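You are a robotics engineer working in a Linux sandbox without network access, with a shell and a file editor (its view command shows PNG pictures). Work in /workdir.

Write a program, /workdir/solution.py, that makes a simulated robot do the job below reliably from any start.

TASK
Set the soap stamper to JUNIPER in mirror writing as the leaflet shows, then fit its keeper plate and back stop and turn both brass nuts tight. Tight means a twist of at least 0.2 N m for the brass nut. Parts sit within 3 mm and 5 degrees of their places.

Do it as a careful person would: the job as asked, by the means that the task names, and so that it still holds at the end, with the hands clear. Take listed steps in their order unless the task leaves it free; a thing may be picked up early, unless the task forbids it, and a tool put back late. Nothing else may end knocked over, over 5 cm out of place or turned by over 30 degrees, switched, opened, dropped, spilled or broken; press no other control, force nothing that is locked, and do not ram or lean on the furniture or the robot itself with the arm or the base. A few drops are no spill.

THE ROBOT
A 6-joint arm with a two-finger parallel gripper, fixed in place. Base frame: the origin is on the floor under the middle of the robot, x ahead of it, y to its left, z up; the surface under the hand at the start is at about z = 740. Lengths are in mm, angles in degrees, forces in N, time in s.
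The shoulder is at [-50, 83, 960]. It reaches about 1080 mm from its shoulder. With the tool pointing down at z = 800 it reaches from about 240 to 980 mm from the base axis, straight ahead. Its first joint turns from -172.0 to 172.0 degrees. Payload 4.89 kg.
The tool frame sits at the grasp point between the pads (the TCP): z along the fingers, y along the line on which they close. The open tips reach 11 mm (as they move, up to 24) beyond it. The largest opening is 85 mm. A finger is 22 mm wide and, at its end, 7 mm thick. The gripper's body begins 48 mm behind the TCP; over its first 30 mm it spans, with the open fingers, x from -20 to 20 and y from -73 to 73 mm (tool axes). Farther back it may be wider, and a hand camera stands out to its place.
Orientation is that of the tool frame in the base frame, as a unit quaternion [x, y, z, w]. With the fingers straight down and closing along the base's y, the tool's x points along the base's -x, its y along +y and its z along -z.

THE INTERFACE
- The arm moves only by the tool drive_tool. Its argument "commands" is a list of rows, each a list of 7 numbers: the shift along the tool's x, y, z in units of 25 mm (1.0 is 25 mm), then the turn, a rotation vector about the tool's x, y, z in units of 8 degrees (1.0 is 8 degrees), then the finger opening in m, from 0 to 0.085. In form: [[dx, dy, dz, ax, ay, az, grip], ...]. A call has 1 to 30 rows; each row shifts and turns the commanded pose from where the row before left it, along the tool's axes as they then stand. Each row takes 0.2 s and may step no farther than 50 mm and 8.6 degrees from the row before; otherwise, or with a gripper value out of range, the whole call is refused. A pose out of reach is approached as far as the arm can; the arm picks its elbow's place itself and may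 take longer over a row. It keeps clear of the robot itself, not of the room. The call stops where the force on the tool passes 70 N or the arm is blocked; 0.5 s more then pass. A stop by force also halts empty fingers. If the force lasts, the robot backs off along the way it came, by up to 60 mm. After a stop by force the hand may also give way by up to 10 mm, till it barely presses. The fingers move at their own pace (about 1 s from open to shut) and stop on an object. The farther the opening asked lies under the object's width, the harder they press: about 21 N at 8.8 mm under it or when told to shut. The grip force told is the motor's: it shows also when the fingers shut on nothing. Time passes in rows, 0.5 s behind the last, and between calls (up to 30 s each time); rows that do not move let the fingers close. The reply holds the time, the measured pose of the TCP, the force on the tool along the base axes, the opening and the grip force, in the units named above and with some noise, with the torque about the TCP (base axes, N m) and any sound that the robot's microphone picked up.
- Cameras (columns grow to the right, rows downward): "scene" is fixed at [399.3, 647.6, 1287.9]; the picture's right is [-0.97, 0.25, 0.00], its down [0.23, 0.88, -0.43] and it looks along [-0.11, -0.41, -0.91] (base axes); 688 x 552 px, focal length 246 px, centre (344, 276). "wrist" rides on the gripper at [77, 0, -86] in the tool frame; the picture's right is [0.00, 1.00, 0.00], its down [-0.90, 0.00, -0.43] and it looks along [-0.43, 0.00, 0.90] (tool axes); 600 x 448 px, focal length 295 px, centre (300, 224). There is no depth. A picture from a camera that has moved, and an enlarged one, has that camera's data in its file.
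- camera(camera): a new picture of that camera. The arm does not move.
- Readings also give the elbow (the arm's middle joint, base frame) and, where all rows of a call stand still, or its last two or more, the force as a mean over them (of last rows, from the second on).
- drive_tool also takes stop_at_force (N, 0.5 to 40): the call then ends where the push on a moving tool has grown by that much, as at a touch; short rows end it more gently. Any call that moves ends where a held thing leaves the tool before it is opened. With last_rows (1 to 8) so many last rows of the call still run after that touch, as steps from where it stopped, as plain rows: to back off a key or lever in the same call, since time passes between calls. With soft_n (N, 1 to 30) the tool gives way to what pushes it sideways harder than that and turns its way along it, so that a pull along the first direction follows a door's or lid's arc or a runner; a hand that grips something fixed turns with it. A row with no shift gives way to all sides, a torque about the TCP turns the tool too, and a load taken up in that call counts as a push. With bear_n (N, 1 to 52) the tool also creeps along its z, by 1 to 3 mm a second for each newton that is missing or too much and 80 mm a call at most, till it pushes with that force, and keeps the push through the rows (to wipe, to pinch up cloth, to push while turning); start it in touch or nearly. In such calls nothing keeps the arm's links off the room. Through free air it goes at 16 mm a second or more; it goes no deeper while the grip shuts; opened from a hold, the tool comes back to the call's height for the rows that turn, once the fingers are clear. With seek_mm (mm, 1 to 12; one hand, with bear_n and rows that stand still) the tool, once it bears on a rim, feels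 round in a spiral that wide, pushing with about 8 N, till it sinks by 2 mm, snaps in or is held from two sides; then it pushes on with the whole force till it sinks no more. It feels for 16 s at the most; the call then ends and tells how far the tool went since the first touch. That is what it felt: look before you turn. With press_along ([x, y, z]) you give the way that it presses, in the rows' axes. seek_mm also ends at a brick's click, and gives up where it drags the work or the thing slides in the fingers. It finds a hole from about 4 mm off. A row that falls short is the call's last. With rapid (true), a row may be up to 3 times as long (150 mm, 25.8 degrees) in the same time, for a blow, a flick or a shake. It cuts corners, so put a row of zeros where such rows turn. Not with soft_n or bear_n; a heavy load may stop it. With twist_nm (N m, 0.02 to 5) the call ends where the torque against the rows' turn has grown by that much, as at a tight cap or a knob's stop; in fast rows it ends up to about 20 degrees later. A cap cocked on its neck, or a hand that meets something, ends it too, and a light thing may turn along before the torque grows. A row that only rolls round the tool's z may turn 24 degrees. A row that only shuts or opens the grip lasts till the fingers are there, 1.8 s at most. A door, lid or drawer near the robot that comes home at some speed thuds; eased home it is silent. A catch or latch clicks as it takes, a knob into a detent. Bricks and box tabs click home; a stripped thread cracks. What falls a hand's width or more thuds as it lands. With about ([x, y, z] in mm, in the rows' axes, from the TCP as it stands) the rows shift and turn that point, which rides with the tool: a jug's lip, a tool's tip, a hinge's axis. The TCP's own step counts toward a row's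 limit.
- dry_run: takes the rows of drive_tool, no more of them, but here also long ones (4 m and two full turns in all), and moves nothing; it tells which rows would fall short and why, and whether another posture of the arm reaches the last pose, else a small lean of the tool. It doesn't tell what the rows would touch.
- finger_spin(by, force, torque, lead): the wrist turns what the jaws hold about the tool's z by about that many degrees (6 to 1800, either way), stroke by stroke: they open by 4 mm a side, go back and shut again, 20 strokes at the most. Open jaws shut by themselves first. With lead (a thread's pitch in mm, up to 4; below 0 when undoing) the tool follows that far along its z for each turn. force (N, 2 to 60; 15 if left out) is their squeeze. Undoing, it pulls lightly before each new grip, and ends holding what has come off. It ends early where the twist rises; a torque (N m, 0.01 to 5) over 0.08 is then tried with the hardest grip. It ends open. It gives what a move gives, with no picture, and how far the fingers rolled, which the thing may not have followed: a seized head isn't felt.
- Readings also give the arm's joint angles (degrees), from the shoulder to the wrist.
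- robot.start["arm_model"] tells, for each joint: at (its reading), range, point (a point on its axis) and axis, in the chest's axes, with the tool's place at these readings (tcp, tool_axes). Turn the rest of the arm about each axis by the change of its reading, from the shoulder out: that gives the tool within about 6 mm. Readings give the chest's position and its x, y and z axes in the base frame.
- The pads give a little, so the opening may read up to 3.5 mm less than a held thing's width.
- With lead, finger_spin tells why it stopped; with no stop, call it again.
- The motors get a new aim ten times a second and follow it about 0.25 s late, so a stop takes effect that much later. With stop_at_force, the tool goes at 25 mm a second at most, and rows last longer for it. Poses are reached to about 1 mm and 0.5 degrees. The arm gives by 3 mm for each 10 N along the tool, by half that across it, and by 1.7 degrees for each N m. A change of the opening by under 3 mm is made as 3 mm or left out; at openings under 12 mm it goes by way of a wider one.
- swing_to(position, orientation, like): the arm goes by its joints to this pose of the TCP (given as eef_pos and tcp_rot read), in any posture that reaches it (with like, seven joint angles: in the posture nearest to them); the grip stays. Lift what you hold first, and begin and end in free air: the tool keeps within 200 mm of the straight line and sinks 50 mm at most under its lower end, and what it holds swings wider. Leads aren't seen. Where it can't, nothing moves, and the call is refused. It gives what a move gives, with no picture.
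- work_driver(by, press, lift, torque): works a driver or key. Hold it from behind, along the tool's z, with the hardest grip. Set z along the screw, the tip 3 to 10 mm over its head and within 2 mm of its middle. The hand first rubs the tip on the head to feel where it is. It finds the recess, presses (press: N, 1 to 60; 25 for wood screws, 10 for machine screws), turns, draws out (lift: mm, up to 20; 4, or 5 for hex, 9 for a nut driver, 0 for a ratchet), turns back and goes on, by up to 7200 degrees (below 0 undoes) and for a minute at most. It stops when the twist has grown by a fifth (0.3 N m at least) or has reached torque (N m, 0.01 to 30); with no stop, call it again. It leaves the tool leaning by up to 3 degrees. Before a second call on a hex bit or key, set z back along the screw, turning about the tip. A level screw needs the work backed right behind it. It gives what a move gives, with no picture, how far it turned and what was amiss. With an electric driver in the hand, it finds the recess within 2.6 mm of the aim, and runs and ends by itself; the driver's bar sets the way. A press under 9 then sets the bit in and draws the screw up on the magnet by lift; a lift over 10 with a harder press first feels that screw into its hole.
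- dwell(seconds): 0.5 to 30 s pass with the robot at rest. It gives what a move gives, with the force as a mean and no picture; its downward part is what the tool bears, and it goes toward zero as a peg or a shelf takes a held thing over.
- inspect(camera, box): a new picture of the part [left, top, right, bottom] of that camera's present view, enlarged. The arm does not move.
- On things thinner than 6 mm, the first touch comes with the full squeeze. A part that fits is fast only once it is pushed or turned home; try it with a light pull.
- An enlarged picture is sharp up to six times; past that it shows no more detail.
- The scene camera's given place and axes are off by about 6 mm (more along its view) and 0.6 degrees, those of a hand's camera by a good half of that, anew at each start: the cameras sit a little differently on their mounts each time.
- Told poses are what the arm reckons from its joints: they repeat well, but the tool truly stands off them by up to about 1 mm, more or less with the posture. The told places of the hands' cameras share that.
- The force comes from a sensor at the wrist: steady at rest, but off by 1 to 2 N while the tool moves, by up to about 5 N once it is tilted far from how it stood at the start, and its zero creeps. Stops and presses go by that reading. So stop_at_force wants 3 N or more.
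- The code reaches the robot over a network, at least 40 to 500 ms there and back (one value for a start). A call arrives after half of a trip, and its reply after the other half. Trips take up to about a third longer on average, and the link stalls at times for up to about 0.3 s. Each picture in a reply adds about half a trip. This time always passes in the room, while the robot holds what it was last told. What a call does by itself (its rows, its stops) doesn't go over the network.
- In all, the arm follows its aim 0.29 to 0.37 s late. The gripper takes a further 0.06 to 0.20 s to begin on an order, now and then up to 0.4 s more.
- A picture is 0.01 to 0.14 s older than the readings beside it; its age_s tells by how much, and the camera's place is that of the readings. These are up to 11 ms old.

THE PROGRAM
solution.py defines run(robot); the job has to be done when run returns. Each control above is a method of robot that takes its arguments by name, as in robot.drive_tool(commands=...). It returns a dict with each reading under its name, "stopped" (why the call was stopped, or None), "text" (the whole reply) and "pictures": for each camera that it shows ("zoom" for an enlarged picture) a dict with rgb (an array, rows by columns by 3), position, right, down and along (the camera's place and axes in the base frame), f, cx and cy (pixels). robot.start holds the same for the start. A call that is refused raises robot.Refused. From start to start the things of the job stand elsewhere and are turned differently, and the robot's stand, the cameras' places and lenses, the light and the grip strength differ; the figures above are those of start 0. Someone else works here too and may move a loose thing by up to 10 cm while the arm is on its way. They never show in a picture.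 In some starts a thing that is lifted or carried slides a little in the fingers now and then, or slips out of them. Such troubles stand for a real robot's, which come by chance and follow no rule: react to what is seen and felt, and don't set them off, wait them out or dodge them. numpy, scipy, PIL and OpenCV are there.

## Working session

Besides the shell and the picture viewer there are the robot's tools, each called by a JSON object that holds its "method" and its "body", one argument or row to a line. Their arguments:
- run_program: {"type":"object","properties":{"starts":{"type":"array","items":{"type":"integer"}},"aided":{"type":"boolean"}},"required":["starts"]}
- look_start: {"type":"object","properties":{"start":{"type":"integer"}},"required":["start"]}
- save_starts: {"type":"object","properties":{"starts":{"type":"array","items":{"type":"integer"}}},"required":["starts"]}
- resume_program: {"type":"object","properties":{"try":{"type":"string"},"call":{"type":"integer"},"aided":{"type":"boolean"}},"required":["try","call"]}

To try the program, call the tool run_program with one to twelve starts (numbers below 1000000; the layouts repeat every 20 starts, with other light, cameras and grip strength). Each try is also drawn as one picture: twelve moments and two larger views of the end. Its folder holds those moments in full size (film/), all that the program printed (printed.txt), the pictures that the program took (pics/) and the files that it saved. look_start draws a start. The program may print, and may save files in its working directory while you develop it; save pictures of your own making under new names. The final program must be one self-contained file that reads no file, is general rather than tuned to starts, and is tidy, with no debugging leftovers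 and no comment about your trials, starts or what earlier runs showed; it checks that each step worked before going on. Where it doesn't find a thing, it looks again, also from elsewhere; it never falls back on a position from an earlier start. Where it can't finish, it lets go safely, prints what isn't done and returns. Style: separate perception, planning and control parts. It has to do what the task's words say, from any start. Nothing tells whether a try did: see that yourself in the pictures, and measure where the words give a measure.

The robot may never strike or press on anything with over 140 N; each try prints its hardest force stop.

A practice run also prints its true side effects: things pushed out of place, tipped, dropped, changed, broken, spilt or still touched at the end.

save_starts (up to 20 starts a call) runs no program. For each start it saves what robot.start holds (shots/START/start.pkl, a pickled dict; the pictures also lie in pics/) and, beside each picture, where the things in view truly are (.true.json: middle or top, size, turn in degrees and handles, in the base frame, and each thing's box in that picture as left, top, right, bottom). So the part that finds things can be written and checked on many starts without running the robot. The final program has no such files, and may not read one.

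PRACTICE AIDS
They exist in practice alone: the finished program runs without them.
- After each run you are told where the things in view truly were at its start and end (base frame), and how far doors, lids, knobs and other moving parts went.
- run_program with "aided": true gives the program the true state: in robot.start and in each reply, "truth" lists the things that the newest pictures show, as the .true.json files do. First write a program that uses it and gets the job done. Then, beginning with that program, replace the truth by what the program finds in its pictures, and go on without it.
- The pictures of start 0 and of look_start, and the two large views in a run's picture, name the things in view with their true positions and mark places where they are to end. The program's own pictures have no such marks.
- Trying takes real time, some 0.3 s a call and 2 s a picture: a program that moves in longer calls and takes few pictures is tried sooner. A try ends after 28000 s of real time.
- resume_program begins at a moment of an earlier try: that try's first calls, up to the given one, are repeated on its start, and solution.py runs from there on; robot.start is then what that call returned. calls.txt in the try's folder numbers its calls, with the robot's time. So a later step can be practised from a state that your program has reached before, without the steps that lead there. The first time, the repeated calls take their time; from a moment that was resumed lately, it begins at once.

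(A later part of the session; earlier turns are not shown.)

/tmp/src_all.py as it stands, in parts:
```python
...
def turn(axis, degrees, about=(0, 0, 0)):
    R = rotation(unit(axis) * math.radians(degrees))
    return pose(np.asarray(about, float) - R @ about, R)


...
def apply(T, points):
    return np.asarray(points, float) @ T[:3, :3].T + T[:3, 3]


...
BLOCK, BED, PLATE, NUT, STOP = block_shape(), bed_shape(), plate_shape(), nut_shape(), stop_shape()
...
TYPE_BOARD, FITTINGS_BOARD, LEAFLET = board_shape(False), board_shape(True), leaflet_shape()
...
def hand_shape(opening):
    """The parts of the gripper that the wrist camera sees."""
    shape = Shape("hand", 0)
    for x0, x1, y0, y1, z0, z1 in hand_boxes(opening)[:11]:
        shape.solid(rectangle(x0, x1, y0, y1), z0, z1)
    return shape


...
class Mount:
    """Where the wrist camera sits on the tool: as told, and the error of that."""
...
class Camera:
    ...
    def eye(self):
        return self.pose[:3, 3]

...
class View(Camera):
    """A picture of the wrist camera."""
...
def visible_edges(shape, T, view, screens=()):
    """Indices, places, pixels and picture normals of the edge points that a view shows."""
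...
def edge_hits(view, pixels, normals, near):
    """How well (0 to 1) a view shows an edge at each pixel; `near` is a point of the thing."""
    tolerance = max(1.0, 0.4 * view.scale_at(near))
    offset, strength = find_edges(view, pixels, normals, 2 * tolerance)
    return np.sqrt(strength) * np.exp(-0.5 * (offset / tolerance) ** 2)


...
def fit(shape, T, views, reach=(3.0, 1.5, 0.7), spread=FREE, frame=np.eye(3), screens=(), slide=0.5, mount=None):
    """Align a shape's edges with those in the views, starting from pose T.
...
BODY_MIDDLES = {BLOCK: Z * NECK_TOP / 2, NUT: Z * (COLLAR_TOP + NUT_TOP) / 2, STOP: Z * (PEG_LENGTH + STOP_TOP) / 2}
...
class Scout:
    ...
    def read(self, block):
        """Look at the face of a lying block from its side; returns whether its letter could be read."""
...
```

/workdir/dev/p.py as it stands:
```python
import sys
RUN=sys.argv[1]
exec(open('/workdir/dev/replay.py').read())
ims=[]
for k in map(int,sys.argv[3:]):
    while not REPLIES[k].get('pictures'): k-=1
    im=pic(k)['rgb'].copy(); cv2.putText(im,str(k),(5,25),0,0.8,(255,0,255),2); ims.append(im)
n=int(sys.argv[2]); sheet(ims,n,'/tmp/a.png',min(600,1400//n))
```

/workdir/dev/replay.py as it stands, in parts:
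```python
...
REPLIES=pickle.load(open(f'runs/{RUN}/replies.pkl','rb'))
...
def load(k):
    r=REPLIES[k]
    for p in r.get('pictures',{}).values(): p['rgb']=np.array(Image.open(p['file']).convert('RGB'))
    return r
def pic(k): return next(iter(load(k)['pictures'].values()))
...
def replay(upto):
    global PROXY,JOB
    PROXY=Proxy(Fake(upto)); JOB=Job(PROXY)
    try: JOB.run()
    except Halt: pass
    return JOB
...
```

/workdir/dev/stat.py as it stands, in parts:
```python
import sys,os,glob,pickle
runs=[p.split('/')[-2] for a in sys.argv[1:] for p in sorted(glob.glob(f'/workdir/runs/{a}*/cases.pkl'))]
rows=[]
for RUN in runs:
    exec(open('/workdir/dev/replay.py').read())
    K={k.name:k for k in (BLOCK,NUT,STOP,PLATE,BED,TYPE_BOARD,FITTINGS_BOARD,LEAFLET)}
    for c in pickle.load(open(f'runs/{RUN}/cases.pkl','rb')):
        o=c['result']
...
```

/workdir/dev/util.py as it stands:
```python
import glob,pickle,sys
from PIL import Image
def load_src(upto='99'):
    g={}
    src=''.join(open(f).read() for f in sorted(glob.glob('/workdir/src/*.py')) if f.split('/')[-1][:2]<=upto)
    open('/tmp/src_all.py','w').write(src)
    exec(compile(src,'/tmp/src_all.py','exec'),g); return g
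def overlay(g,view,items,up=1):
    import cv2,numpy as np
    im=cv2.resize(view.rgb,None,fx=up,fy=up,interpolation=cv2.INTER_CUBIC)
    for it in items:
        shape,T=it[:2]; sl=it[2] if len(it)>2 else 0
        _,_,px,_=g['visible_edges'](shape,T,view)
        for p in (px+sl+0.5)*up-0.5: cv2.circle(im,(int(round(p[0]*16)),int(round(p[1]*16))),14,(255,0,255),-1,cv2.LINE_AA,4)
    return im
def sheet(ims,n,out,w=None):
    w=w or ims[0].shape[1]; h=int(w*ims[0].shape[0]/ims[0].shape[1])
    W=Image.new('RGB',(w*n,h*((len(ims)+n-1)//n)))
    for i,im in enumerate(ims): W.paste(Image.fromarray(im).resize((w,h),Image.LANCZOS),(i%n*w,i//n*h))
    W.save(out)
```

{"method": "run_program", "body": {
  "starts": [110,130,100,102,103,106,108,109,111,114,116,119],
  "aided": true
}}

```text
start 110: the program ran to its end; ended at 1526 s after 638 calls; force stops 0; side effects: none; picture: runs/021_start110/film.png
truly, at the start (base frame, mm): stamp bed middle [603.0, 226.0, 762.0], turned -82.0 degrees; letter j block middle [650.0, 632.0, 747.0], turned -116.0 degrees; letter u block middle [766.0, 633.0, 747.0], turned 147.0 degrees; letter n block middle [743.0, 452.0, 763.0], turned 91.0 degrees; letter i block middle [602.0, 396.0, 752.0], turned 106.0 degrees; letter p block middle [637.0, 574.0, 763.0], turned 107.0 degrees; letter e block middle [741.0, 521.0, 763.0], turned 98.0 degrees; letter r block middle [611.0, 477.0, 754.0], turned -91.0 degrees; keeper plate middle [660.0, -50.0, 764.0], turned -90.0 degrees; back stop middle [705.0, -33.0, 763.0], turned 90.0 degrees; brass nut middle [740.0, 47.0, 758.0], turned 90.0 degrees; brass nut middle [709.0, -192.0, 749.0], turned 90.0 degrees; fittings board middle [700.0, -50.0, 750.0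], turned -90.0 degrees; face cloth middle [661.0, -357.0, 760.0], its own corners [[680.0, -284.0, 745.0], [605.0, -346.0, 743.0], [639.0, -501.0, 743.0], [757.0, -296.0, 745.0]], 35% lying open; soap stamper leaflet middle [925.0, 125.0, 873.0], turned -80.0 degrees
truly, at the end (base frame, mm): stamp bed middle [603.0, 226.0, 762.0], turned -81.0 degrees; letter j block middle [610.0, 184.0, 768.0], turned -81.0 degrees; letter u block middle [607.0, 198.0, 768.0], turned -81.0 degrees; letter n block middle [605.0, 212.0, 768.0], turned -81.0 degrees; letter i block middle [603.0, 226.0, 768.0], turned -81.0 degrees; letter p block middle [601.0, 240.0, 768.0], turned -80.0 degrees; letter e block middle [599.0, 254.0, 768.0], turned -80.0 degrees; letter r block middle [597.0, 269.0, 768.0], turned -81.0 degrees; keeper plate middle [603.0, 226.0, 771.0], turned 98.0 degrees; back stop middle [639.0, 232.0, 769.0], turned -82.0 degrees; brass nut middle [591.0, 306.0, 783.0], turned 107.0 degrees; brass nut middle [615.0, 147.0, 783.0], turned 158.0 degrees; letter a block middle [665.0, 398.0, 763.0], turned -90.0 degrees; letter l block middle [665.0, 536.0, 763.0], turned -90.0 degrees; type board middle [700.0, 490.0, 744.0], turned -90.0 degrees; letter t block middle [735.0, 490.0, 763.0], turned -90.0 degrees
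Mishap: the block N slipped from the fingers
Mishap: the back stop slipped from the fingers
Mishap: the keeper plate slipped from the fingers
Mishap: the back stop did not go in
The stamper is set and its nuts are tight.

start 130: the program ran to its end; ended at 1550 s after 728 calls; force stops 0; side effects: none; picture: runs/021_start130/film.png
truly, at the start (base frame, mm): stamp bed middle [603.0, 227.0, 762.0], turned -82.0 degrees; letter j block middle [650.0, 632.0, 747.0], turned -116.0 degrees; letter u block middle [766.0, 634.0, 747.0], turned 147.0 degrees; letter n block middle [743.0, 452.0, 763.0], turned 91.0 degrees; letter i block middle [602.0, 397.0, 752.0], turned 106.0 degrees; letter p block middle [637.0, 574.0, 763.0], turned 107.0 degrees; letter e block middle [741.0, 521.0, 763.0], turned 98.0 degrees; letter r block middle [611.0, 477.0, 754.0], turned -91.0 degrees; keeper plate middle [660.0, -50.0, 764.0], turned -90.0 degrees; back stop middle [705.0, -32.0, 763.0], turned 90.0 degrees; brass nut middle [740.0, 47.0, 758.0], turned 90.0 degrees; brass nut middle [709.0, -192.0, 749.0], turned 90.0 degrees; letter a block middle [665.0, 398.0, 763.0], turned -90.0 degrees
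truly, at the end (base frame, mm): stamp bed middle [603.0, 227.0, 762.0], turned -81.0 degrees; letter j block middle [609.0, 184.0, 768.0], turned -81.0 degrees; letter u block middle [607.0, 198.0, 768.0], turned -81.0 degrees; letter n block middle [605.0, 212.0, 768.0], turned -81.0 degrees; letter i block middle [603.0, 226.0, 768.0], turned -81.0 degrees; letter p block middle [601.0, 240.0, 768.0], turned -81.0 degrees; letter e block middle [599.0, 254.0, 768.0], turned -81.0 degrees; letter r block middle [597.0, 267.0, 768.0], turned -81.0 degrees; keeper plate middle [603.0, 227.0, 771.0], turned -81.0 degrees; back stop middle [640.0, 232.0, 769.0], turned 99.0 degrees; brass nut middle [591.0, 306.0, 783.0], turned -92.0 degrees; brass nut middle [615.0, 148.0, 783.0], turned 120.0 degrees; letter a block middle [665.0, 398.0, 763.0], turned -90.0 degrees; letter l block middle [665.0, 536.0, 763.0], turned -90.0 degrees; type board middle [700.0, 490.0, 744.0], turned -90.0 degrees; letter t block middle [735.0, 490.0, 763.0], turned -90.0 degrees
Mishap: the fingers missed the block J
Mishap: the row leaves no room for the last block
Mishap: the fingers met something at the keeper plate
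Mishap: the back stop slipped from the fingers
Mishap: the keeper plate slipped from the fingers
Mishap: the keeper plate slipped from the fingers
Mishap: the nut slipped from the fingers
Mishap: the nut slipped from the fingers
The stamper is set and its nuts are tight.

start 100: the program ran to its end; ended at 1207 s after 454 calls; force stops 0; side effects: none; picture: runs/021_start100/film.png
truly, at the start (base frame, mm): stamp bed middle [616.0, 337.0, 762.0], turned -46.0 degrees; letter j block middle [546.0, 698.0, 752.0], turned -108.0 degrees; letter u block middle [645.0, 695.0, 763.0], turned 47.0 degrees; letter n block middle [685.0, 498.0, 763.0], turned -90.0 degrees; letter i block middle [626.0, 547.0, 763.0], turned -170.0 degrees; letter p block middle [564.0, 731.0, 754.0], turned 64.0 degrees; letter e block middle [585.0, 592.0, 763.0], turned 77.0 degrees; letter r block middle [548.0, 630.0, 752.0], turned -88.0 degrees; keeper plate middle [611.0, 44.0, 764.0], turned -90.0 degrees; back stop middle [691.0, 44.0, 776.0], turned -90.0 degrees; brass nut middle [691.0, 141.0, 758.0], turned 90.0 degrees; brass nut middle [678.0, -41.0, 758.0], turned -119.0 degrees; fittings board middle [651.0, 44.0, 750.0], turned -90.0 degrees; soap stamper leaflet middle [865.0, 309.0, 873.0], turned -86.0 degrees; letter a block middle [615.0, 498.0, 763.0], turned -90.0 degrees
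truly, at the end (base frame, mm): stamp bed middle [616.0, 337.0, 762.0], turned -46.0 degrees; letter j block middle [646.0, 307.0, 768.0], turned -46.0 degrees; letter u block middle [636.0, 317.0, 768.0], turned -46.0 degrees; letter n block middle [626.0, 327.0, 768.0], turned 134.0 degrees; letter i block middle [616.0, 337.0, 768.0], turned -46.0 degrees; letter p block middle [606.0, 347.0, 768.0], turned -46.0 degrees; letter e block middle [597.0, 357.0, 768.0], turned -46.0 degrees; letter r block middle [586.0, 367.0, 768.0], turned -46.0 degrees; keeper plate middle [615.0, 337.0, 771.0], turned -46.0 degrees; back stop middle [642.0, 363.0, 769.0], turned 134.0 degrees; brass nut middle [671.0, 280.0, 783.0], turned 82.0 degrees; brass nut middle [560.0, 395.0, 783.0], turned -129.0 degrees; letter a block middle [615.0, 498.0, 763.0], turned -90.0 degrees; letter l block middle [615.0, 636.0, 763.0], turned -90.0 degrees; type board middle [650.0, 590.0, 744.0], turned -90.0 degrees; letter t block middle [685.0, 590.0, 763.0], turned -90.0 degrees
Mishap: the keeper plate slipped from the fingers
Mishap: the back stop slipped from the fingers
The stamper is set and its nuts are tight.

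start 102: the program ran to its end; ended at 1336 s after 626 calls; force stops 0; side effects: none; picture: runs/021_start102/film.png
truly, at the start (base frame, mm): stamp bed middle [766.0, 172.0, 762.0], turned -78.0 degrees; letter j block middle [769.0, 506.0, 763.0], turned -141.0 degrees; letter u block middle [778.0, 584.0, 747.0], turned -60.0 degrees; letter n block middle [654.0, 422.0, 747.0], turned 43.0 degrees; letter i block middle [746.0, 454.0, 763.0], turned 70.0 degrees; letter p block middle [704.0, 582.0, 754.0], turned -134.0 degrees; letter e block middle [652.0, 517.0, 747.0], turned -102.0 degrees; letter r block middle [753.0, 347.0, 763.0], turned -93.0 degrees; keeper plate middle [708.0, -85.0, 764.0], turned -95.0 degrees; back stop middle [787.0, -93.0, 776.0], turned -95.0 degrees; brass nut middle [796.0, 4.0, 758.0], turned 85.0 degrees; brass nut middle [778.0, -189.0, 758.0], turned 85.0 degrees; fittings board middle [747.0, -89.0, 750.0], turned -95.0 degrees
truly, at the end (base frame, mm): stamp bed middle [766.0, 172.0, 762.0], turned -78.0 degrees; letter j block middle [774.0, 130.0, 768.0], turned -78.0 degrees; letter u block middle [772.0, 144.0, 768.0], turned -78.0 degrees; letter n block middle [769.0, 158.0, 768.0], turned 102.0 degrees; letter i block middle [765.0, 171.0, 768.0], turned 102.0 degrees; letter p block middle [763.0, 186.0, 768.0], turned -78.0 degrees; letter e block middle [760.0, 200.0, 768.0], turned -77.0 degrees; letter r block middle [757.0, 214.0, 768.0], turned -77.0 degrees; keeper plate middle [765.0, 173.0, 771.0], turned 102.0 degrees; back stop middle [802.0, 180.0, 769.0], turned 102.0 degrees; brass nut middle [782.0, 94.0, 783.0], turned 52.0 degrees; brass nut middle [749.0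, 251.0, 783.0], turned 63.0 degrees; letter a block middle [715.0, 348.0, 763.0], turned -90.0 degrees
Mishap: the keeper plate slipped from the fingers
Mishap: the back stop slipped from the fingers
The stamper is set and its nuts are tight.

start 103: the program ran to its end; ended at 1233 s after 449 calls; force stops 0; side effects: none; picture: runs/021_start103/film.png
truly, at the start (base frame, mm): stamp bed middle [614.0, 139.0, 762.0], turned 18.0 degrees; letter j block middle [632.0, 529.0, 754.0], turned 104.0 degrees; letter u block middle [589.0, 475.0, 763.0], turned -162.0 degrees; letter n block middle [664.0, 347.0, 763.0], turned 25.0 degrees; letter i block middle [671.0, 423.0, 763.0], turned 161.0 degrees; letter p block middle [585.0, 387.0, 763.0], turned -82.0 degrees; letter e block middle [676.0, 472.0, 763.0], turned 153.0 degrees; letter r block middle [566.0, 332.0, 754.0], turned -76.0 degrees; keeper plate middle [590.0, -131.0, 764.0], turned -95.0 degrees; back stop middle [670.0, -138.0, 776.0], turned -95.0 degrees; brass nut middle [635.0, -231.0, 758.0], turned -85.0 degrees; brass nut middle [650.0, -292.0, 749.0], turned -18.0 degrees; fittings board middle [630.0, -135.0, 750.0], turned -95.0 degrees; soap stamper leaflet middle [876.0, 97.0, 873.0], turned -90.0 degrees; letter a block middle [615.0, 298.0, 763.0], turned -90.0 degrees; face cloth middle [611.0, -457.0, 760.0], its own corners [[630.0, -384.0, 745.0], [555.0, -446.0, 743.0], [589.0, -601.0, 743.0], [707.0, -396.0, 745.0]], 35% lying open
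truly, at the end (base frame, mm): stamp bed middle [614.0, 139.0, 762.0], turned 18.0 degrees; letter j block middle [654.0, 153.0, 768.0], turned 18.0 degrees; letter u block middle [641.0, 148.0, 768.0], turned 18.0 degrees; letter n block middle [628.0, 144.0, 768.0], turned -162.0 degrees; letter i block middle [614.0, 139.0, 768.0], turned 18.0 degrees; letter p block middle [601.0, 135.0, 768.0], turned 18.0 degrees; letter e block middle [588.0, 130.0, 768.0], turned 18.0 degrees; letter r block middle [573.0, 126.0, 768.0], turned 18.0 degrees; keeper plate middle [614.0, 139.0, 771.0], turned -162.0 degrees; back stop middle [602.0, 174.0, 769.0], turned -162.0 degrees; brass nut middle [538.0, 115.0, 783.0], turned -128.0 degrees; brass nut middle [690.0, 164.0, 783.0], turned 46.0 degrees; letter a block middle [615.0, 298.0, 763.0], turned -90.0 degrees; fittings board middle [630.0, -135.0, 750.0], turned -95.0 degrees; type board middle [650.0, 390.0, 744.0], turned -90.0 degrees
Mishap: the keeper plate slipped from the fingers
Mishap: the nut slipped from the fingers
Mishap: the back stop slipped from the fingers
The stamper is set and its nuts are tight.

start 106: the program ran to its end; ended at 1558 s after 688 calls; force stops 0; side effects: none; picture: runs/021_start106/film.png
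truly, at the start (base frame, mm): stamp bed middle [562.0, 153.0, 762.0], turned 163.0 degrees; letter j block middle [682.0, 426.0, 763.0], turned 55.0 degrees; letter u block middle [613.0, 527.0, 754.0], turned -79.0 degrees; letter n block middle [564.0, 464.0, 747.0], turned 0.0 degrees; letter i block middle [561.0, 372.0, 754.0], turned 105.0 degrees; letter p block middle [660.0, 502.0, 763.0], turned 150.0 degrees; letter e block middle [674.0, 314.0, 763.0], turned -176.0 degrees; letter r block middle [609.0, 348.0, 763.0], turned 74.0 degrees; keeper plate middle [610.0, -150.0, 764.0], turned -90.0 degrees; back stop middle [562.0, -193.0, 765.0], turned -89.0 degrees; brass nut middle [690.0, -53.0, 758.0], turned 90.0 degrees; brass nut middle [690.0, -247.0, 758.0], turned 90.0 degrees
truly, at the end (base frame, mm): stamp bed middle [562.0, 153.0, 762.0], turned 163.0 degrees; letter j block middle [521.0, 165.0, 768.0], turned 163.0 degrees; letter u block middle [534.0, 161.0, 768.0], turned 163.0 degrees; letter n block middle [547.0, 157.0, 768.0], turned 163.0 degrees; letter i block middle [561.0, 153.0, 768.0], turned 163.0 degrees; letter p block middle [574.0, 148.0, 768.0], turned 163.0 degrees; letter e block middle [587.0, 144.0, 768.0], turned 162.0 degrees; letter r block middle [601.0, 140.0, 768.0], turned 162.0 degrees; keeper plate middle [561.0, 152.0, 771.0], turned -17.0 degrees; back stop middle [550.0, 118.0, 769.0], turned -17.0 degrees; brass nut middle [638.0, 129.0, 783.0], turned 8.0 degrees; brass nut middle [485.0, 176.0, 783.0], turned 122.0 degrees; letter a block middle [619.0, 292.0, 763.0], turned -92.0 degrees; type board middle [657.0, 383.0, 744.0], turned -92.0 degrees; letter l block middle [624.0, 430.0, 763.0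], turned -92.0 degrees; letter t block middle [692.0, 381.0, 763.0], turned -92.0 degrees
Mishap: the fingers missed the block U
Mishap: the keeper plate slipped from the fingers
Mishap: the nut slipped from the fingers
Mishap: the nut slipped from the fingers
The stamper is set and its nuts are tight.

start 108: the program ran to its end; ended at 1446 s after 575 calls; force stops 0; side effects: none; picture: runs/021_start108/film.png
truly, at the start (base frame, mm): stamp bed middle [685.0, 311.0, 762.0], turned -169.0 degrees; letter j block middle [700.0, 680.0, 754.0], turned -65.0 degrees; letter u block middle [697.0, 562.0, 763.0], turned 6.0 degrees; letter n block middle [743.0, 476.0, 763.0], turned 65.0 degrees; letter i block middle [639.0, 681.0, 754.0], turned -110.0 degrees; letter p block middle [598.0, 615.0, 747.0], turned 18.0 degrees; letter e block middle [619.0, 501.0, 754.0], turned 175.0 degrees; letter r block middle [595.0, 441.0, 747.0], turned -122.0 degrees; keeper plate middle [650.0, 18.0, 764.0], turned -100.0 degrees; back stop middle [695.0, -13.0, 774.0], turned -89.0 degrees; brass nut middle [722.0, 105.0, 758.0], turned 114.0 degrees; brass nut middle [697.0, -139.0, 753.0], turned 173.0 degrees; fittings board middle [689.0, 11.0, 750.0], turned -100.0 degrees; letter a block middle [665.0, 448.0, 763.0], turned -90.0 degrees
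truly, at the end (base frame, mm): stamp bed middle [685.0, 311.0, 762.0], turned -169.0 degrees; letter j block middle [643.0, 302.0, 768.0], turned -169.0 degrees; letter u block middle [657.0, 305.0, 768.0], turned -169.0 degrees; letter n block middle [671.0, 308.0, 768.0], turned 11.0 degrees; letter i block middle [684.0, 311.0, 768.0], turned -169.0 degrees; letter p block middle [698.0, 313.0, 768.0], turned -169.0 degrees; letter e block middle [713.0, 316.0, 768.0], turned -169.0 degrees; letter r block middle [727.0, 318.0, 768.0], turned -169.0 degrees; keeper plate middle [685.0, 311.0, 771.0], turned -169.0 degrees; back stop middle [692.0, 275.0, 769.0], turned 11.0 degrees; brass nut middle [607.0, 296.0, 783.0], turned 126.0 degrees; brass nut middle [764.0, 326.0, 783.0], turned 108.0 degrees; letter a block middle [665.0, 448.0, 763.0], turned -90.0 degrees; letter l block middle [665.0, 586.0, 763.0], turned -90.0 degrees; type board middle [700.0, 540.0, 744.0], turned -90.0 degrees
Mishap: the block U slipped from the fingers
Mishap: the block U slipped from the fingers
Mishap: the keeper plate slipped from the fingers
Mishap: the back stop slipped from the fingers
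Mishap: the back stop slipped from the fingers
The stamper is set and its nuts are tight.

start 109: the program ran to its end; ended at 1822 s after 748 calls; force stops 0; side effects: none; picture: runs/021_start109/film.png
truly, at the start (base frame, mm): stamp bed middle [542.0, 258.0, 762.0], turned 21.0 degrees; letter j block middle [511.0, 613.0, 754.0], turned 65.0 degrees; letter u block middle [587.0, 648.0, 752.0], turned -166.0 degrees; letter n block middle [512.0, 456.0, 747.0], turned -176.0 degrees; letter i block middle [511.0, 550.0, 754.0], turned 10.0 degrees; letter p block middle [608.0, 570.0, 763.0], turned 24.0 degrees; letter e block middle [645.0, 605.0, 763.0], turned -14.0 degrees; letter r block middle [503.0, 490.0, 752.0], turned -95.0 degrees; keeper plate middle [560.0, -50.0, 764.0], turned -90.0 degrees; back stop middle [604.0, -3.0, 774.0], turned -93.0 degrees; brass nut middle [640.0, 47.0, 758.0], turned 90.0 degrees; brass nut middle [603.0, -180.0, 750.0], turned 55.0 degrees; soap stamper leaflet middle [819.0, 272.0, 873.0], turned -89.0 degrees; fittings board middle [600.0, -50.0, 750.0], turned -90.0 degrees; letter a block middle [565.0, 398.0, 763.0], turned -90.0 degrees
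truly, at the end (base frame, mm): stamp bed middle [542.0, 259.0, 762.0], turned 21.0 degrees; letter j block middle [582.0, 274.0, 768.0], turned 21.0 degrees; letter u block middle [569.0, 269.0, 768.0], turned 21.0 degrees; letter n block middle [556.0, 264.0, 768.0], turned 21.0 degrees; letter i block middle [543.0, 259.0, 768.0], turned 21.0 degrees; letter p block middle [530.0, 254.0, 768.0], turned 21.0 degrees; letter e block middle [517.0, 249.0, 768.0], turned 21.0 degrees; letter r block middle [503.0, 243.0, 768.0], turned 21.0 degrees; keeper plate middle [542.0, 259.0, 771.0], turned -159.0 degrees; back stop middle [528.0, 293.0, 769.0], turned 21.0 degrees; brass nut middle [468.0, 230.0, 783.0], turned 8.0 degrees; brass nut middle [617.0, 288.0, 783.0], turned -180.0 degrees; letter a block middle [563.0, 399.0, 763.0], turned -90.0 degrees; type board middle [600.0, 490.0, 744.0], turned -90.0 degrees; letter t block middle [635.0, 490.0, 763.0], turned -90.0 degrees; letter l block middle [565.0, 536.0, 763.0], turned -90.0 degrees
Mishap: the block U slipped from the fingers
Mishap: the block N slipped from the fingers
Mishap: the block R slipped from the fingers
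Mishap: the keeper plate slipped from the fingers
Mishap: the nut slipped from the fingers
Mishap: a move was stopped: stopped in row 1: the held thing left the tool; the commanded pose is now the measured one
Mishap: the nut slipped from the fingers
Mishap: the nut slipped from the fingers
Mishap: the back stop slipped from the fingers
The stamper is set and its nuts are tight.

start 111: the program ran to its end; ended at 1531 s after 555 calls; force stops 0; side effects: none; picture: runs/021_start111/film.png
truly, at the start (base frame, mm): stamp bed middle [624.0, 164.0, 762.0], turned -40.0 degrees; letter j block middle [691.0, 522.0, 763.0], turned -141.0 degrees; letter u block middle [735.0, 580.0, 754.0], turned 5.0 degrees; letter n block middle [721.0, 467.0, 763.0], turned -85.0 degrees; letter i block middle [641.0, 375.0, 763.0], turned 72.0 degrees; letter p block middle [637.0, 538.0, 763.0], turned 33.0 degrees; letter e block middle [599.0, 469.0, 752.0], turned 69.0 degrees; letter r block middle [695.0, 368.0, 763.0], turned -47.0 degrees; keeper plate middle [660.0, -100.0, 764.0], turned -90.0 degrees; back stop middle [740.0, -100.0, 776.0], turned -90.0 degrees; brass nut middle [717.0, 6.0, 758.0], turned 99.0 degrees; brass nut middle [743.0, -241.0, 749.0], turned -87.0 degrees; face cloth middle [661.0, -407.0, 760.0], its own corners [[681.0, -333.0, 745.0], [605.0, -396.0, 743.0], [639.0, -550.0, 743.0], [757.0, -346.0, 745.0]], 35% lying open; fittings board middle [700.0, -100.0, 750.0], turned -90.0 degrees
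truly, at the end (base frame, mm): stamp bed middle [624.0, 164.0, 762.0], turned -40.0 degrees; letter j block middle [657.0, 137.0, 768.0], turned -40.0 degrees; letter u block middle [646.0, 146.0, 768.0], turned -40.0 degrees; letter n block middle [635.0, 154.0, 768.0], turned 140.0 degrees; letter i block middle [624.0, 164.0, 768.0], turned 140.0 degrees; letter p block middle [614.0, 173.0, 768.0], turned -40.0 degrees; letter e block middle [603.0, 182.0, 768.0], turned -40.0 degrees; letter r block middle [592.0, 191.0, 768.0], turned -40.0 degrees; keeper plate middle [624.0, 165.0, 771.0], turned -41.0 degrees; back stop middle [648.0, 193.0, 779.0], turned -40.0 degrees; brass nut middle [685.0, 113.0, 783.0], turned 105.0 degrees; brass nut middle [563.0, 216.0, 783.0], turned -76.0 degrees; letter a block middle [671.0, 334.0, 763.0], turned -87.0 degrees; letter l block middle [665.0, 472.0, 763.0], turned -87.0 degrees; type board middle [702.0, 428.0, 744.0], turned -87.0 degrees
Mishap: the block U slipped from the fingers
Mishap: the keeper plate slipped from the fingers
Mishap: the nut slipped from the fingers
Mishap: the back stop slipped from the fingers
The stamper is set and its nuts are tight.

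start 114: the program ran to its end; ended at 1078 s after 445 calls; force stops 0; side effects: none; picture: runs/021_start114/film.png
truly, at the start (base frame, mm): stamp bed middle [545.0, 233.0, 762.0], turned 158.0 degrees; letter j block middle [499.0, 562.0, 747.0], turned -65.0 degrees; letter u block middle [554.0, 462.0, 763.0], turned -89.0 degrees; letter n block middle [541.0, 428.0, 763.0], turned 89.0 degrees; letter i block middle [596.0, 485.0, 763.0], turned -18.0 degrees; letter p block middle [633.0, 531.0, 763.0], turned -31.0 degrees; letter e block middle [510.0, 478.0, 757.0], turned 101.0 degrees; letter r block middle [545.0, 632.0, 754.0], turned 65.0 degrees; keeper plate middle [560.0, -50.0, 764.0], turned -90.0 degrees; back stop middle [641.0, -24.0, 776.0], turned 151.0 degrees; brass nut middle [640.0, 47.0, 758.0], turned 90.0 degrees; brass nut middle [491.0, -228.0, 749.0], turned -156.0 degrees; fittings board middle [600.0, -50.0, 750.0], turned -90.0 degrees; soap stamper leaflet middle [823.0, 345.0, 873.0], turned -101.0 degrees; letter a block middle [562.0, 387.0, 763.0], turned -90.0 degrees
truly, at the end (base frame, mm): stamp bed middle [545.0, 232.0, 762.0], turned 158.0 degrees; letter j block middle [506.0, 248.0, 768.0], turned 159.0 degrees; letter u block middle [520.0, 243.0, 768.0], turned 159.0 degrees; letter n block middle [533.0, 238.0, 768.0], turned -22.0 degrees; letter i block middle [546.0, 233.0, 768.0], turned -22.0 degrees; letter p block middle [559.0, 227.0, 768.0], turned 158.0 degrees; letter e block middle [572.0, 222.0, 768.0], turned 158.0 degrees; letter r block middle [585.0, 217.0, 768.0], turned 158.0 degrees; keeper plate middle [545.0, 232.0, 771.0], turned -22.0 degrees; back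 stop middle [532.0, 198.0, 769.0], turned 159.0 degrees; brass nut middle [471.0, 262.0, 783.0], turned 92.0 degrees; brass nut middle [619.0, 203.0, 783.0], turned -139.0 degrees; letter a block middle [562.0, 387.0, 763.0], turned -90.0 degrees; fittings board middle [600.0, -50.0, 750.0], turned -90.0 degrees; type board middle [597.0, 480.0, 744.0], turned -90.0 degrees; letter t block middle [632.0, 480.0, 763.0], turned -90.0 degrees
Mishap: the keeper plate slipped from the fingers
The stamper is set and its nuts are tight.

start 116: the program ran to its end; ended at 1301 s after 564 calls; force stops 0; side effects: none; picture: runs/021_start116/film.png
truly, at the start (base frame, mm): stamp bed middle [567.0, 168.0, 762.0], turned -111.0 degrees; letter j block middle [650.0, 479.0, 763.0], turned 64.0 degrees; letter u block middle [596.0, 541.0, 763.0], turned -51.0 degrees; letter n block middle [623.0, 405.0, 763.0], turned 122.0 degrees; letter i block middle [670.0, 546.0, 763.0], turned 142.0 degrees; letter p block middle [627.0, 630.0, 752.0], turned 18.0 degrees; letter e block middle [688.0, 380.0, 763.0], turned 32.0 degrees; letter r block middle [530.0, 420.0, 752.0], turned -87.0 degrees; keeper plate middle [610.0, -89.0, 764.0], turned -92.0 degrees; back stop middle [636.0, -233.0, 765.0], turned 2.0 degrees; brass nut middle [664.0, -74.0, 758.0], turned 173.0 degrees; brass nut middle [692.0, -169.0, 758.0], turned -131.0 degrees; letter a block middle [604.0, 348.0, 763.0], turned -90.0 degrees; letter t block middle [674.0, 441.0, 763.0], turned -90.0 degrees; type board middle [639.0, 440.0, 744.0], turned -90.0 degrees; letter l block middle [604.0, 486.0, 763.0], turned -90.0 degrees
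truly, at the end (base frame, mm): stamp bed middle [567.0, 168.0, 762.0], turned -111.0 degrees; letter j block middle [551.0, 129.0, 768.0], turned -111.0 degrees; letter u block middle [556.0, 142.0, 768.0], turned -111.0 degrees; letter n block middle [561.0, 155.0, 768.0], turned -111.0 degrees; letter i block middle [567.0, 168.0, 768.0], turned -111.0 degrees; letter p block middle [571.0, 181.0, 768.0], turned -111.0 degrees; letter e block middle [577.0, 195.0, 768.0], turned -111.0 degrees; letter r block middle [582.0, 208.0, 768.0], turned -111.0 degrees; keeper plate middle [567.0, 169.0, 771.0], turned -111.0 degrees; back stop middle [601.0, 154.0, 769.0], turned -112.0 degrees; brass nut middle [538.0, 94.0, 783.0], turned -180.0 degrees; brass nut middle [596.0, 243.0, 783.0], turned -118.0 degrees; letter a block middle [604.0, 348.0, 763.0], turned -90.0 degrees; letter l block middle [604.0, 486.0, 763.0], turned -90.0 degrees; type board middle [639.0, 440.0, 744.0], turned -90.0 degrees; letter t block middle [674.0, 441.0, 763.0], turned -90.0 degrees
Mishap: the block J slipped from the fingers
Mishap: the keeper plate slipped from the fingers
Mishap: the back stop slipped from the fingers
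The stamper is set and its nuts are tight.

start 119: the program ran to its end; ended at 1108 s after 508 calls; force stops 0; side effects: none; picture: runs/021_start119/film.png
truly, at the start (base frame, mm): stamp bed middle [647.0, 256.0, 762.0], turned 177.0 degrees; letter j block middle [614.0, 403.0, 754.0], turned -99.0 degrees; letter u block middle [693.0, 440.0, 763.0], turned 64.0 degrees; letter n block middle [686.0, 500.0, 763.0], turned 72.0 degrees; letter i block middle [612.0, 526.0, 754.0], turned -34.0 degrees; letter p block middle [657.0, 644.0, 752.0], turned 176.0 degrees; letter e block middle [731.0, 410.0, 763.0], turned -160.0 degrees; letter r block middle [734.0, 456.0, 763.0], turned 167.0 degrees; keeper plate middle [658.0, -75.0, 764.0], turned -90.0 degrees; back stop middle [738.0, -75.0, 776.0], turned -90.0 degrees; brass nut middle [714.0, 8.0, 758.0], turned -127.0 degrees; brass nut middle [744.0, -158.0, 758.0], turned -133.0 degrees; fittings board middle [698.0, -75.0, 750.0], turned -90.0 degrees; soap stamper leaflet middle [928.0, 170.0, 873.0], turned -87.0 degrees
truly, at the end (base frame, mm): stamp bed middle [647.0, 256.0, 762.0], turned 177.0 degrees; letter j block middle [604.0, 259.0, 768.0], turned 177.0 degrees; letter u block middle [618.0, 257.0, 768.0], turned 177.0 degrees; letter n block middle [632.0, 257.0, 768.0], turned -3.0 degrees; letter i block middle [646.0, 256.0, 768.0], turned -3.0 degrees; letter p block middle [660.0, 255.0, 768.0], turned 177.0 degrees; letter e block middle [674.0, 255.0, 768.0], turned 177.0 degrees; letter r block middle [689.0, 254.0, 768.0], turned 177.0 degrees; keeper plate middle [647.0, 256.0, 771.0], turned -3.0 degrees; back stop middle [644.0, 219.0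, 769.0], turned -4.0 degrees; brass nut middle [567.0, 261.0, 783.0], turned -87.0 degrees; brass nut middle [726.0, 252.0, 783.0], turned -89.0 degrees; letter a block middle [675.0, 400.0, 763.0], turned -90.0 degrees
Mishap: the block N is not where it was
Mishap: the keeper plate slipped from the fingers
Mishap: the nut slipped from the fingers
Mishap: the back stop slipped from the fingers
The stamper is set and its nuts are tight.
```

```bash
cd /workdir; n=$(grep -n "DROPPED back" runs/021_start111/log.txt | head -1 | cut -d: -f1); sed -n "$((n-2)),$((n+48))p" runs/021_start111/log.txt | grep -v "stop= " | cut -c1-165
```

```text
[412]   load [-0.61  0.26  0.01] [ 0.2 -0.5 -0.3] s0.80  d=[ 1.1   0.3  -0.82] tilt 1 dyaw -0.2
[417] DROPPED back stop [709.2   6.4 837.5] tilt 0 s0.80 ~brass nut d=[-7.78 -0.56 44.48] tilt 0 dyaw -171.0
>>> [417] Mishap: the back stop slipped from the fingers
[417]   lose back stop [709.2   6.4 837.5] tilt 0 s0.80 ~brass nut d=[-7.78 -0.56 44.48] tilt 0 dyaw -171.0
[417] look_over [709.   6. 740.] (180, 1)
[420]   glance back stop [763.5  47.2 746.5] tilt 90 s0.80 ~back stop d=[ 0.51  0.19 -0.52] tilt 90 dyaw -179.8 
[423]   glance back stop [844.3 116.8 764.5] tilt 0 s0.51 ~back stop d=[81.25 69.84 17.52] tilt 90 dyaw 136.9 
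[428]   glance back stop [862.3 120.3 746.4] tilt 90 s0.71 ~back stop d=[99.26 73.25 -0.57] tilt 90 dyaw -42.3 
[432] examine [764.  47. 746.] -> back stop [763.8  47.4 746.3] tilt 90 s0.85 ~back stop d=[ 0.84  0.42 -0.69] tilt 90 dyaw -179.7
[436] examine [862. 120. 746.] -> None
[440] examine [862. 120. 746.] -> None
[444] examine [844. 117. 765.] -> None
[448] examine [844. 117. 765.] -> None
[448] TAKE back stop [763.8  47.4 746.3] tilt 90 s0.85 ~back stop d=[ 0.84  0.42 -0.69] tilt 90 dyaw -179.7 lean 24 w40.0 o56.0 cpu 92
[450]   track back stop [763.9  47.  746.2] tilt 90 s0.90 ~back stop d=[ 0.88  0.04 -0.77] tilt 90 dyaw -179.8 
[455] SET [487.  -1. 784.] lean 66
[460]     drive_tool {'stop_at_force': 3} stop=row 8: the force on the tool chang F=[0.9, 1.9, 4.8] Tz=0.24 p=[505.9, 30.2, 795.6] gap=40.0
[463]   glance back stop [487.1  24.3 784.2] tilt 90 s0.80 ~back stop d=[ 2.14  0.34 -0.81] tilt 90 dyaw 69.6 
[467] examine [487.  24. 784.] -> back stop [486.1  34.2 784.3] tilt 90 s0.68 ~back stop d=[ 1.07 10.16 -0.66] tilt 90 dyaw -128.9
[467] TAKE back stop [486.1  34.2 784.3] tilt 90 s0.68 ~back stop d=[ 1.07 10.16 -0.66] tilt 90 dyaw -128.9 lean 52 w14.0 o30.0 cpu 96
[469]   track back stop [485.8  33.1 784.3] tilt 90 s0.89 ~back stop d=[ 0.77  9.11 -0.71] tilt 90 dyaw -114.7 
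[474]   load [0.11 0.27 0.17] [ 0.3  0.3 -0.1] s0.80  d=[ 0.7   9.51 -0.21] tilt 90 dyaw -38.9
[479]   load [ 0.15 -0.11  0.22] [0.  0.2 0.1] s0.79  d=[  0.92   0.97 -10.2 ] tilt 180 dyaw -0.2
[480]   bed True [624.92 164.84 739.71] -40.14 s0.71
[482]     at [ 0.88 37.17 17.84] r[ 0.   0.  -0.1]
[483]     at [-0.64 36.57 15.23] r[-0.1  0.1 -0.1]
[484]     at [-0.26 37.19  4.31] r[ 0.1  0.2 -0. ]
[487]   bed True [624.86 164.32 739.56] -40.43 s0.75
[488]   track back stop [648.3 194.  768.6] tilt 0 s0.91 ~back stop d=[  0.33   1.01 -10.44] tilt 180 dyaw -0.1 [-1.42 37.84  4.08] r[ 0.  -0.   0.3]
[490]   bed True [625.02 164.79 739.55] -39.98 s0.77
[491]   nut height 1.7 nut [686.1 113.1 784.7] tilt 0 s0.87 ~brass nut d=[ 1.07  0.11 -0.27] tilt 0 dyaw -25.4
[495]     finger_spin {'by': 1080, 'lead': 1.0, 'torque': 0.08} stop=t the wrist rose to the torque ask F=[-0.7, -0.7, -0.8] Tz=-0.01 p=[685.9, 112.6, 807.3] gap=39.
[495]       fingers rolled: 446.0 | strokes: 5 | stopped: the twist at the wrist rose to the torque asked for
[496]       fingers rolled: 90.0 | strokes: 2
[497]       fingers rolled: 90.0 | strokes: 4
[498]     finger_spin {'by': 90, 'lead': 1.0, 'torque': 0.23, 'force': 45} stop=t the wrist rose to the torque ask F=[-0.1, -0.1, -0.4] Tz=0.0 p=[685.9, 112.9, 807.3
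[498]       fingers rolled: 0.0 | strokes: 2 | stopped: the twist at the wrist rose to the torque asked for
[501]   bed True [624.74 164.61 739.82] -40.03 s0.88
[502]   nut height 0.8 nut [686.2 113.3 784.1] tilt 0 s0.88 ~brass nut d=[1.25 0.33 1.11] tilt 0 dyaw 85.6
```

```bash
cd /workdir && python3 dev/p.py 021_start111 3 463 465 467 469 479 488; sed -n '/^class Fit/,/^FREE/p;/^def edge_hits/,/^class Fit/p;/^def facing_edges/,/^def find_edges/p' src/20_vision.py
```

```text
def facing_edges(shape, eye):
    """Which edge points an eye sees (shape's frame), and which lie on an outline."""
    sight = eye - shape.points
    a, b = (sight * shape.normal_a).sum(-1) > 0, (sight * shape.normal_b).sum(-1) > 0
    return np.where(shape.outline_only, a != b, a | b) & ~shape.hides(eye, shape.points), a != b


def visible_edges(shape, T, view, screens=()):
    """Indices, places, pixels and picture normals of the edge points that a view shows."""
    index = np.flatnonzero(facing_edges(shape, apply(inverse(T), view.eye))[0])
    points = apply(T, shape.points[index])
    pixels = view.project(points)
    step = view.project(points + 0.1 * shape.tangents[index] @ T[:3, :3].T) - pixels
    keep = view.inside(pixels, 4) & (np.linalg.norm(step, axis=1) > 0.02 * view.scale_at(T[:3, 3]))
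    for other, place in (*view.screens, *screens):
        back = inverse(place)
        keep &= ~other.hides(apply(back, view.eye), apply(back, points))
    return index[keep], points[keep], pixels[keep], unit(step[keep])[:, ::-1] * (1, -1)


def find_edges(view, pixels, normals, reach):
def edge_hits(view, pixels, normals, near):
    """How well (0 to 1) a view shows an edge at each pixel; `near` is a point of the thing."""
    tolerance = max(1.0, 0.4 * view.scale_at(near))
    offset, strength = find_edges(view, pixels, normals, 2 * tolerance)
    return np.sqrt(strength) * np.exp(-0.5 * (offset / tolerance) ** 2)


class Fit:
class Fit:
    """A shape's pose, and how well the pictures bear it out.

    `score` is the share of the visible edges that are found where they should
    be; `evidence` also grows with the number of them.
    """

    def __init__(self, shape, T, views, screens=(), slides=None):
        self.shape, self.pose = shape, T
        self.slides = np.zeros((len(views), 2)) if slides is None else slides
        hits = [np.zeros(0)]
        for view, slide in zip(views, self.slides):
            _, _, pixels, normals = visible_edges(shape, T, view, screens)
            if len(pixels) >= 6:
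                hits.append(edge_hits(view, pixels + slide, normals, T[:3, 3]))
        hits = np.concatenate(hits)
        self.score = hits.sum() / max(len(hits), 20)
        self.evidence = (hits - 0.35).sum()

    @property
    def middle(self):
        return apply(self.pose, self.shape.middle)


FREE = (30, 30, 30, 30, 30, 30)
```

View /tmp/a.png

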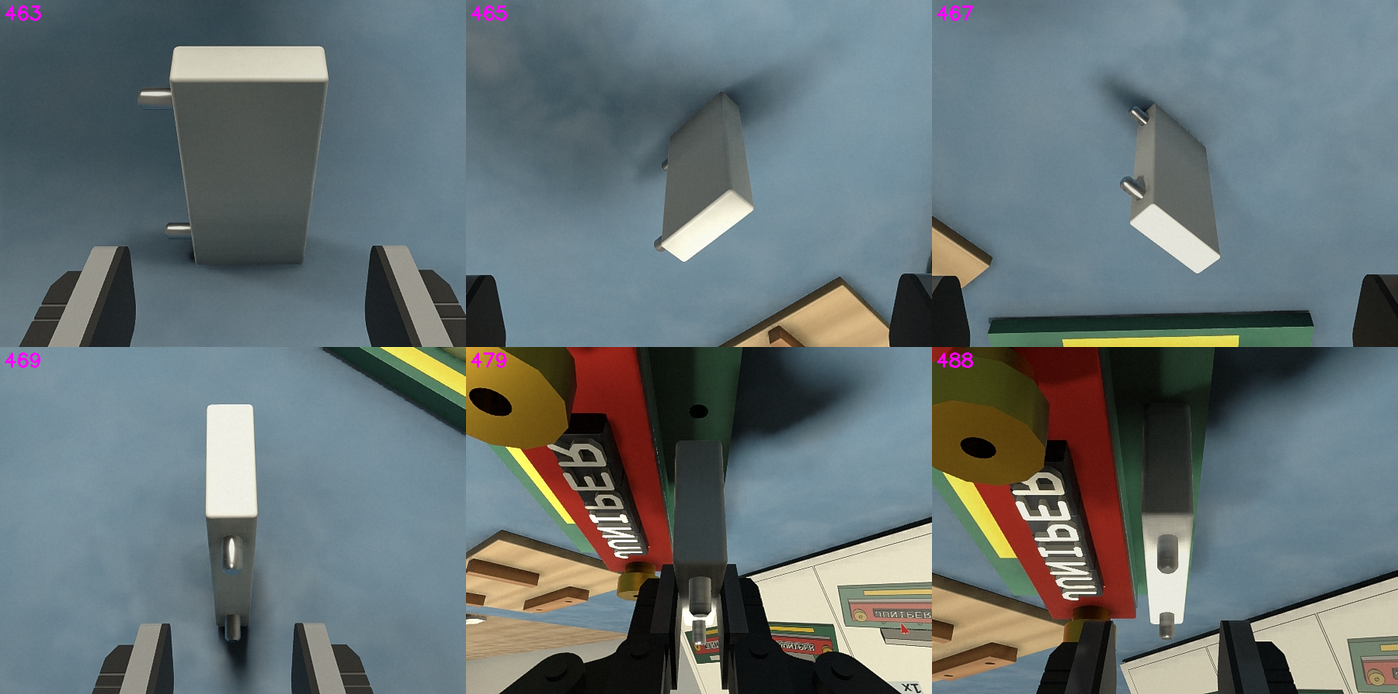

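```bash
cd /workdir && cat > dev/pegs.py <<'E'
import sys,os,glob,pickle,re
runs=[p.split('/')[-2] for a in sys.argv[1:] for p in sorted(glob.glob(f'/workdir/runs/{a}*/cases.pkl'))]
out=[]
for RUN in runs:
    exec(open('/workdir/dev/replay.py').read())
    K={k.name:k for k in (BLOCK,NUT,STOP,PLATE,BED,TYPE_BOARD,FITTINGS_BOARD,LEAFLET)}
    for c in pickle.load(open(f'runs/{RUN}/cases.pkl','rb')):
        o=c['result']
        if not o or o[0]!='back stop' or not c['truth']: continue
        tr=[x for x in c['truth'] if 'back stop' in x['name']]
        if not tr: continue
        Ts=[o[1],o[1]@turn(X,180,BODY_MIDDLES[STOP])]
        d=[np.linalg.norm(apply(T,STOP.middle)-tr[0]['centre']) for T in Ts]
        if min(d)>3.5: continue
        m=Mount(c['told']); m.error=c['error']
        screens=[(K[n],T) for n,T,l in c['things'] if n!='leaflet']
        res=[]
        for k,g in zip(c['calls'],c['gaps']):
            v=View(pic(k),m,[(hand_shape(g),np.eye(4))]); r=[]
            T0=fit(STOP,o[1],[v],(2,1,0.7),(1,1,1,1,1,1),screens=screens).pose
            Ts=[T0,T0@turn(X,180,BODY_MIDDLES[STOP])]
            for T in (Ts if d[0]<d[1] else Ts[::-1]):
                idx,_,px,nm=visible_edges(STOP,T,v,screens); p=STOP.outline_only[idx]
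                r+= [int(p.sum()), round(float(edge_hits(v,px[p],nm[p],T[:3,3]).sum()),1) if p.sum()>1 else 0]
            res.append(r)
            for p in REPLIES[k]['pictures'].values(): p.pop('rgb',None)
        out.append((RUN[4:],c['calls'],tr[0]['tilt'],d[0]<d[1],round(o[3],2),res))
pickle.dump(out,open('/tmp/pegs.pkl','wb'))
for o in out:
    if len(o[1])>1 and (o[2]>5 or any(r[0] or r[3]>3 for r in o[5])) or not o[3]: _print(*o)
E
python3 dev/pegs.py 020 021 016 2>&1 | cut -c1-150
```

```text
start90 [49, 51] 62 True 0.72 [[5, 4.8, 28, 1.8], [4, 2.4, 28, 2.2]]
start92 [42, 44] 90 True 0.85 [[28, 18.7, 18, 3.9], [20, 15.5, 28, 2.3]]
start92 [470, 472] 90 True 0.72 [[10, 5.0, 28, 1.3], [28, 19.6, 7, 0.5]]
start100 [418] 0 False 0.75 [[0, 0, 28, 0.2]]
start102 [525, 527] 127 True 0.62 [[28, 15.2, 14, 2.5], [28, 17.2, 14, 3.8]]
start102 [552, 554] 90 True 0.84 [[28, 20.6, 18, 1.9], [18, 13.9, 28, 2.6]]
start102 [578, 580] 90 True 0.67 [[10, 7.4, 28, 5.3], [28, 11.9, 7, 0.6]]
start108 [487, 489] 90 True 0.8 [[28, 18.9, 22, 4.9], [28, 19.6, 16, 2.0]]
start108 [508, 510] 90 True 0.8 [[16, 9.0, 28, 2.4], [28, 18.6, 22, 2.7]]
start108 [527, 529] 90 True 0.69 [[10, 6.4, 28, 2.4], [28, 12.9, 7, 1.6]]
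start109 [674, 676] 85 True 0.86 [[12, 10.1, 28, 5.2], [22, 17.1, 28, 3.3]]
start109 [693, 695] 90 True 0.74 [[10, 8.5, 28, 2.4], [10, 5.9, 28, 1.2]]
start110 [51, 53] 62 True 0.74 [[4, 3.7, 28, 3.5], [2, 1.7, 28, 3.4]]
start110 [365, 367] 62 True 0.73 [[2, 1.8, 28, 4.7], [2, 1.6, 28, 4.1]]
start110 [387, 389] 90 True 0.86 [[19, 12.8, 28, 5.3], [28, 20.3, 18, 2.4]]
start110 [558, 560] 90 True 0.76 [[28, 17.0, 7, 0.8], [10, 7.8, 28, 3.2]]
start111 [430, 432] 90 True 0.85 [[27, 15.3, 28, 1.6], [28, 19.7, 16, 2.4]]
start111 [465, 467] 90 False 0.68 [[10, 8.2, 28, 2.2], [28, 10.8, 7, 1.3]]
start116 [473, 475] 90 True 0.84 [[19, 11.9, 24, 1.6], [28, 17.8, 18, 1.5]]
start116 [492, 494] 90 True 0.82 [[19, 11.7, 24, 2.2], [28, 17.3, 16, 1.3]]
start116 [513] 90 False 0.68 [[28, 23.1, 28, 6.3]]
start116 [515, 517] 90 True 0.73 [[28, 10.5, 8, 0.6], [9, 7.9, 28, 1.9]]
start119 [416, 418] 90 True 0.79 [[28, 10.3, 28, 7.0], [28, 17.1, 16, 0.8]]
start119 [435, 437] 90 True 0.67 [[10, 6.8, 28, 5.0], [28, 18.2, 7, 0.7]]
start130 [418, 420] 63 True 0.73 [[4, 2.1, 28, 2.7], [2, 0.1, 28, 2.8]]
start130 [439, 441] 63 True 0.77 [[3, 1.8, 28, 2.7], [3, 1.6, 28, 2.7]]
start130 [461, 463] 90 True 0.8 [[28, 18.1, 18, 0.0], [17, 15.2, 28, 4.2]]
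start130 [652] 90 False 0.63 [[28, 10.4, 26, 7.1]]
start130 [654, 656] 90 True 0.64 [[28, 12.3, 8, 1.0], [7, 6.8, 28, 4.4]]
start52 [39, 41] 90 True 0.91 [[28, 20.6, 18, 2.4], [18, 15.3, 28, 3.4]]
```

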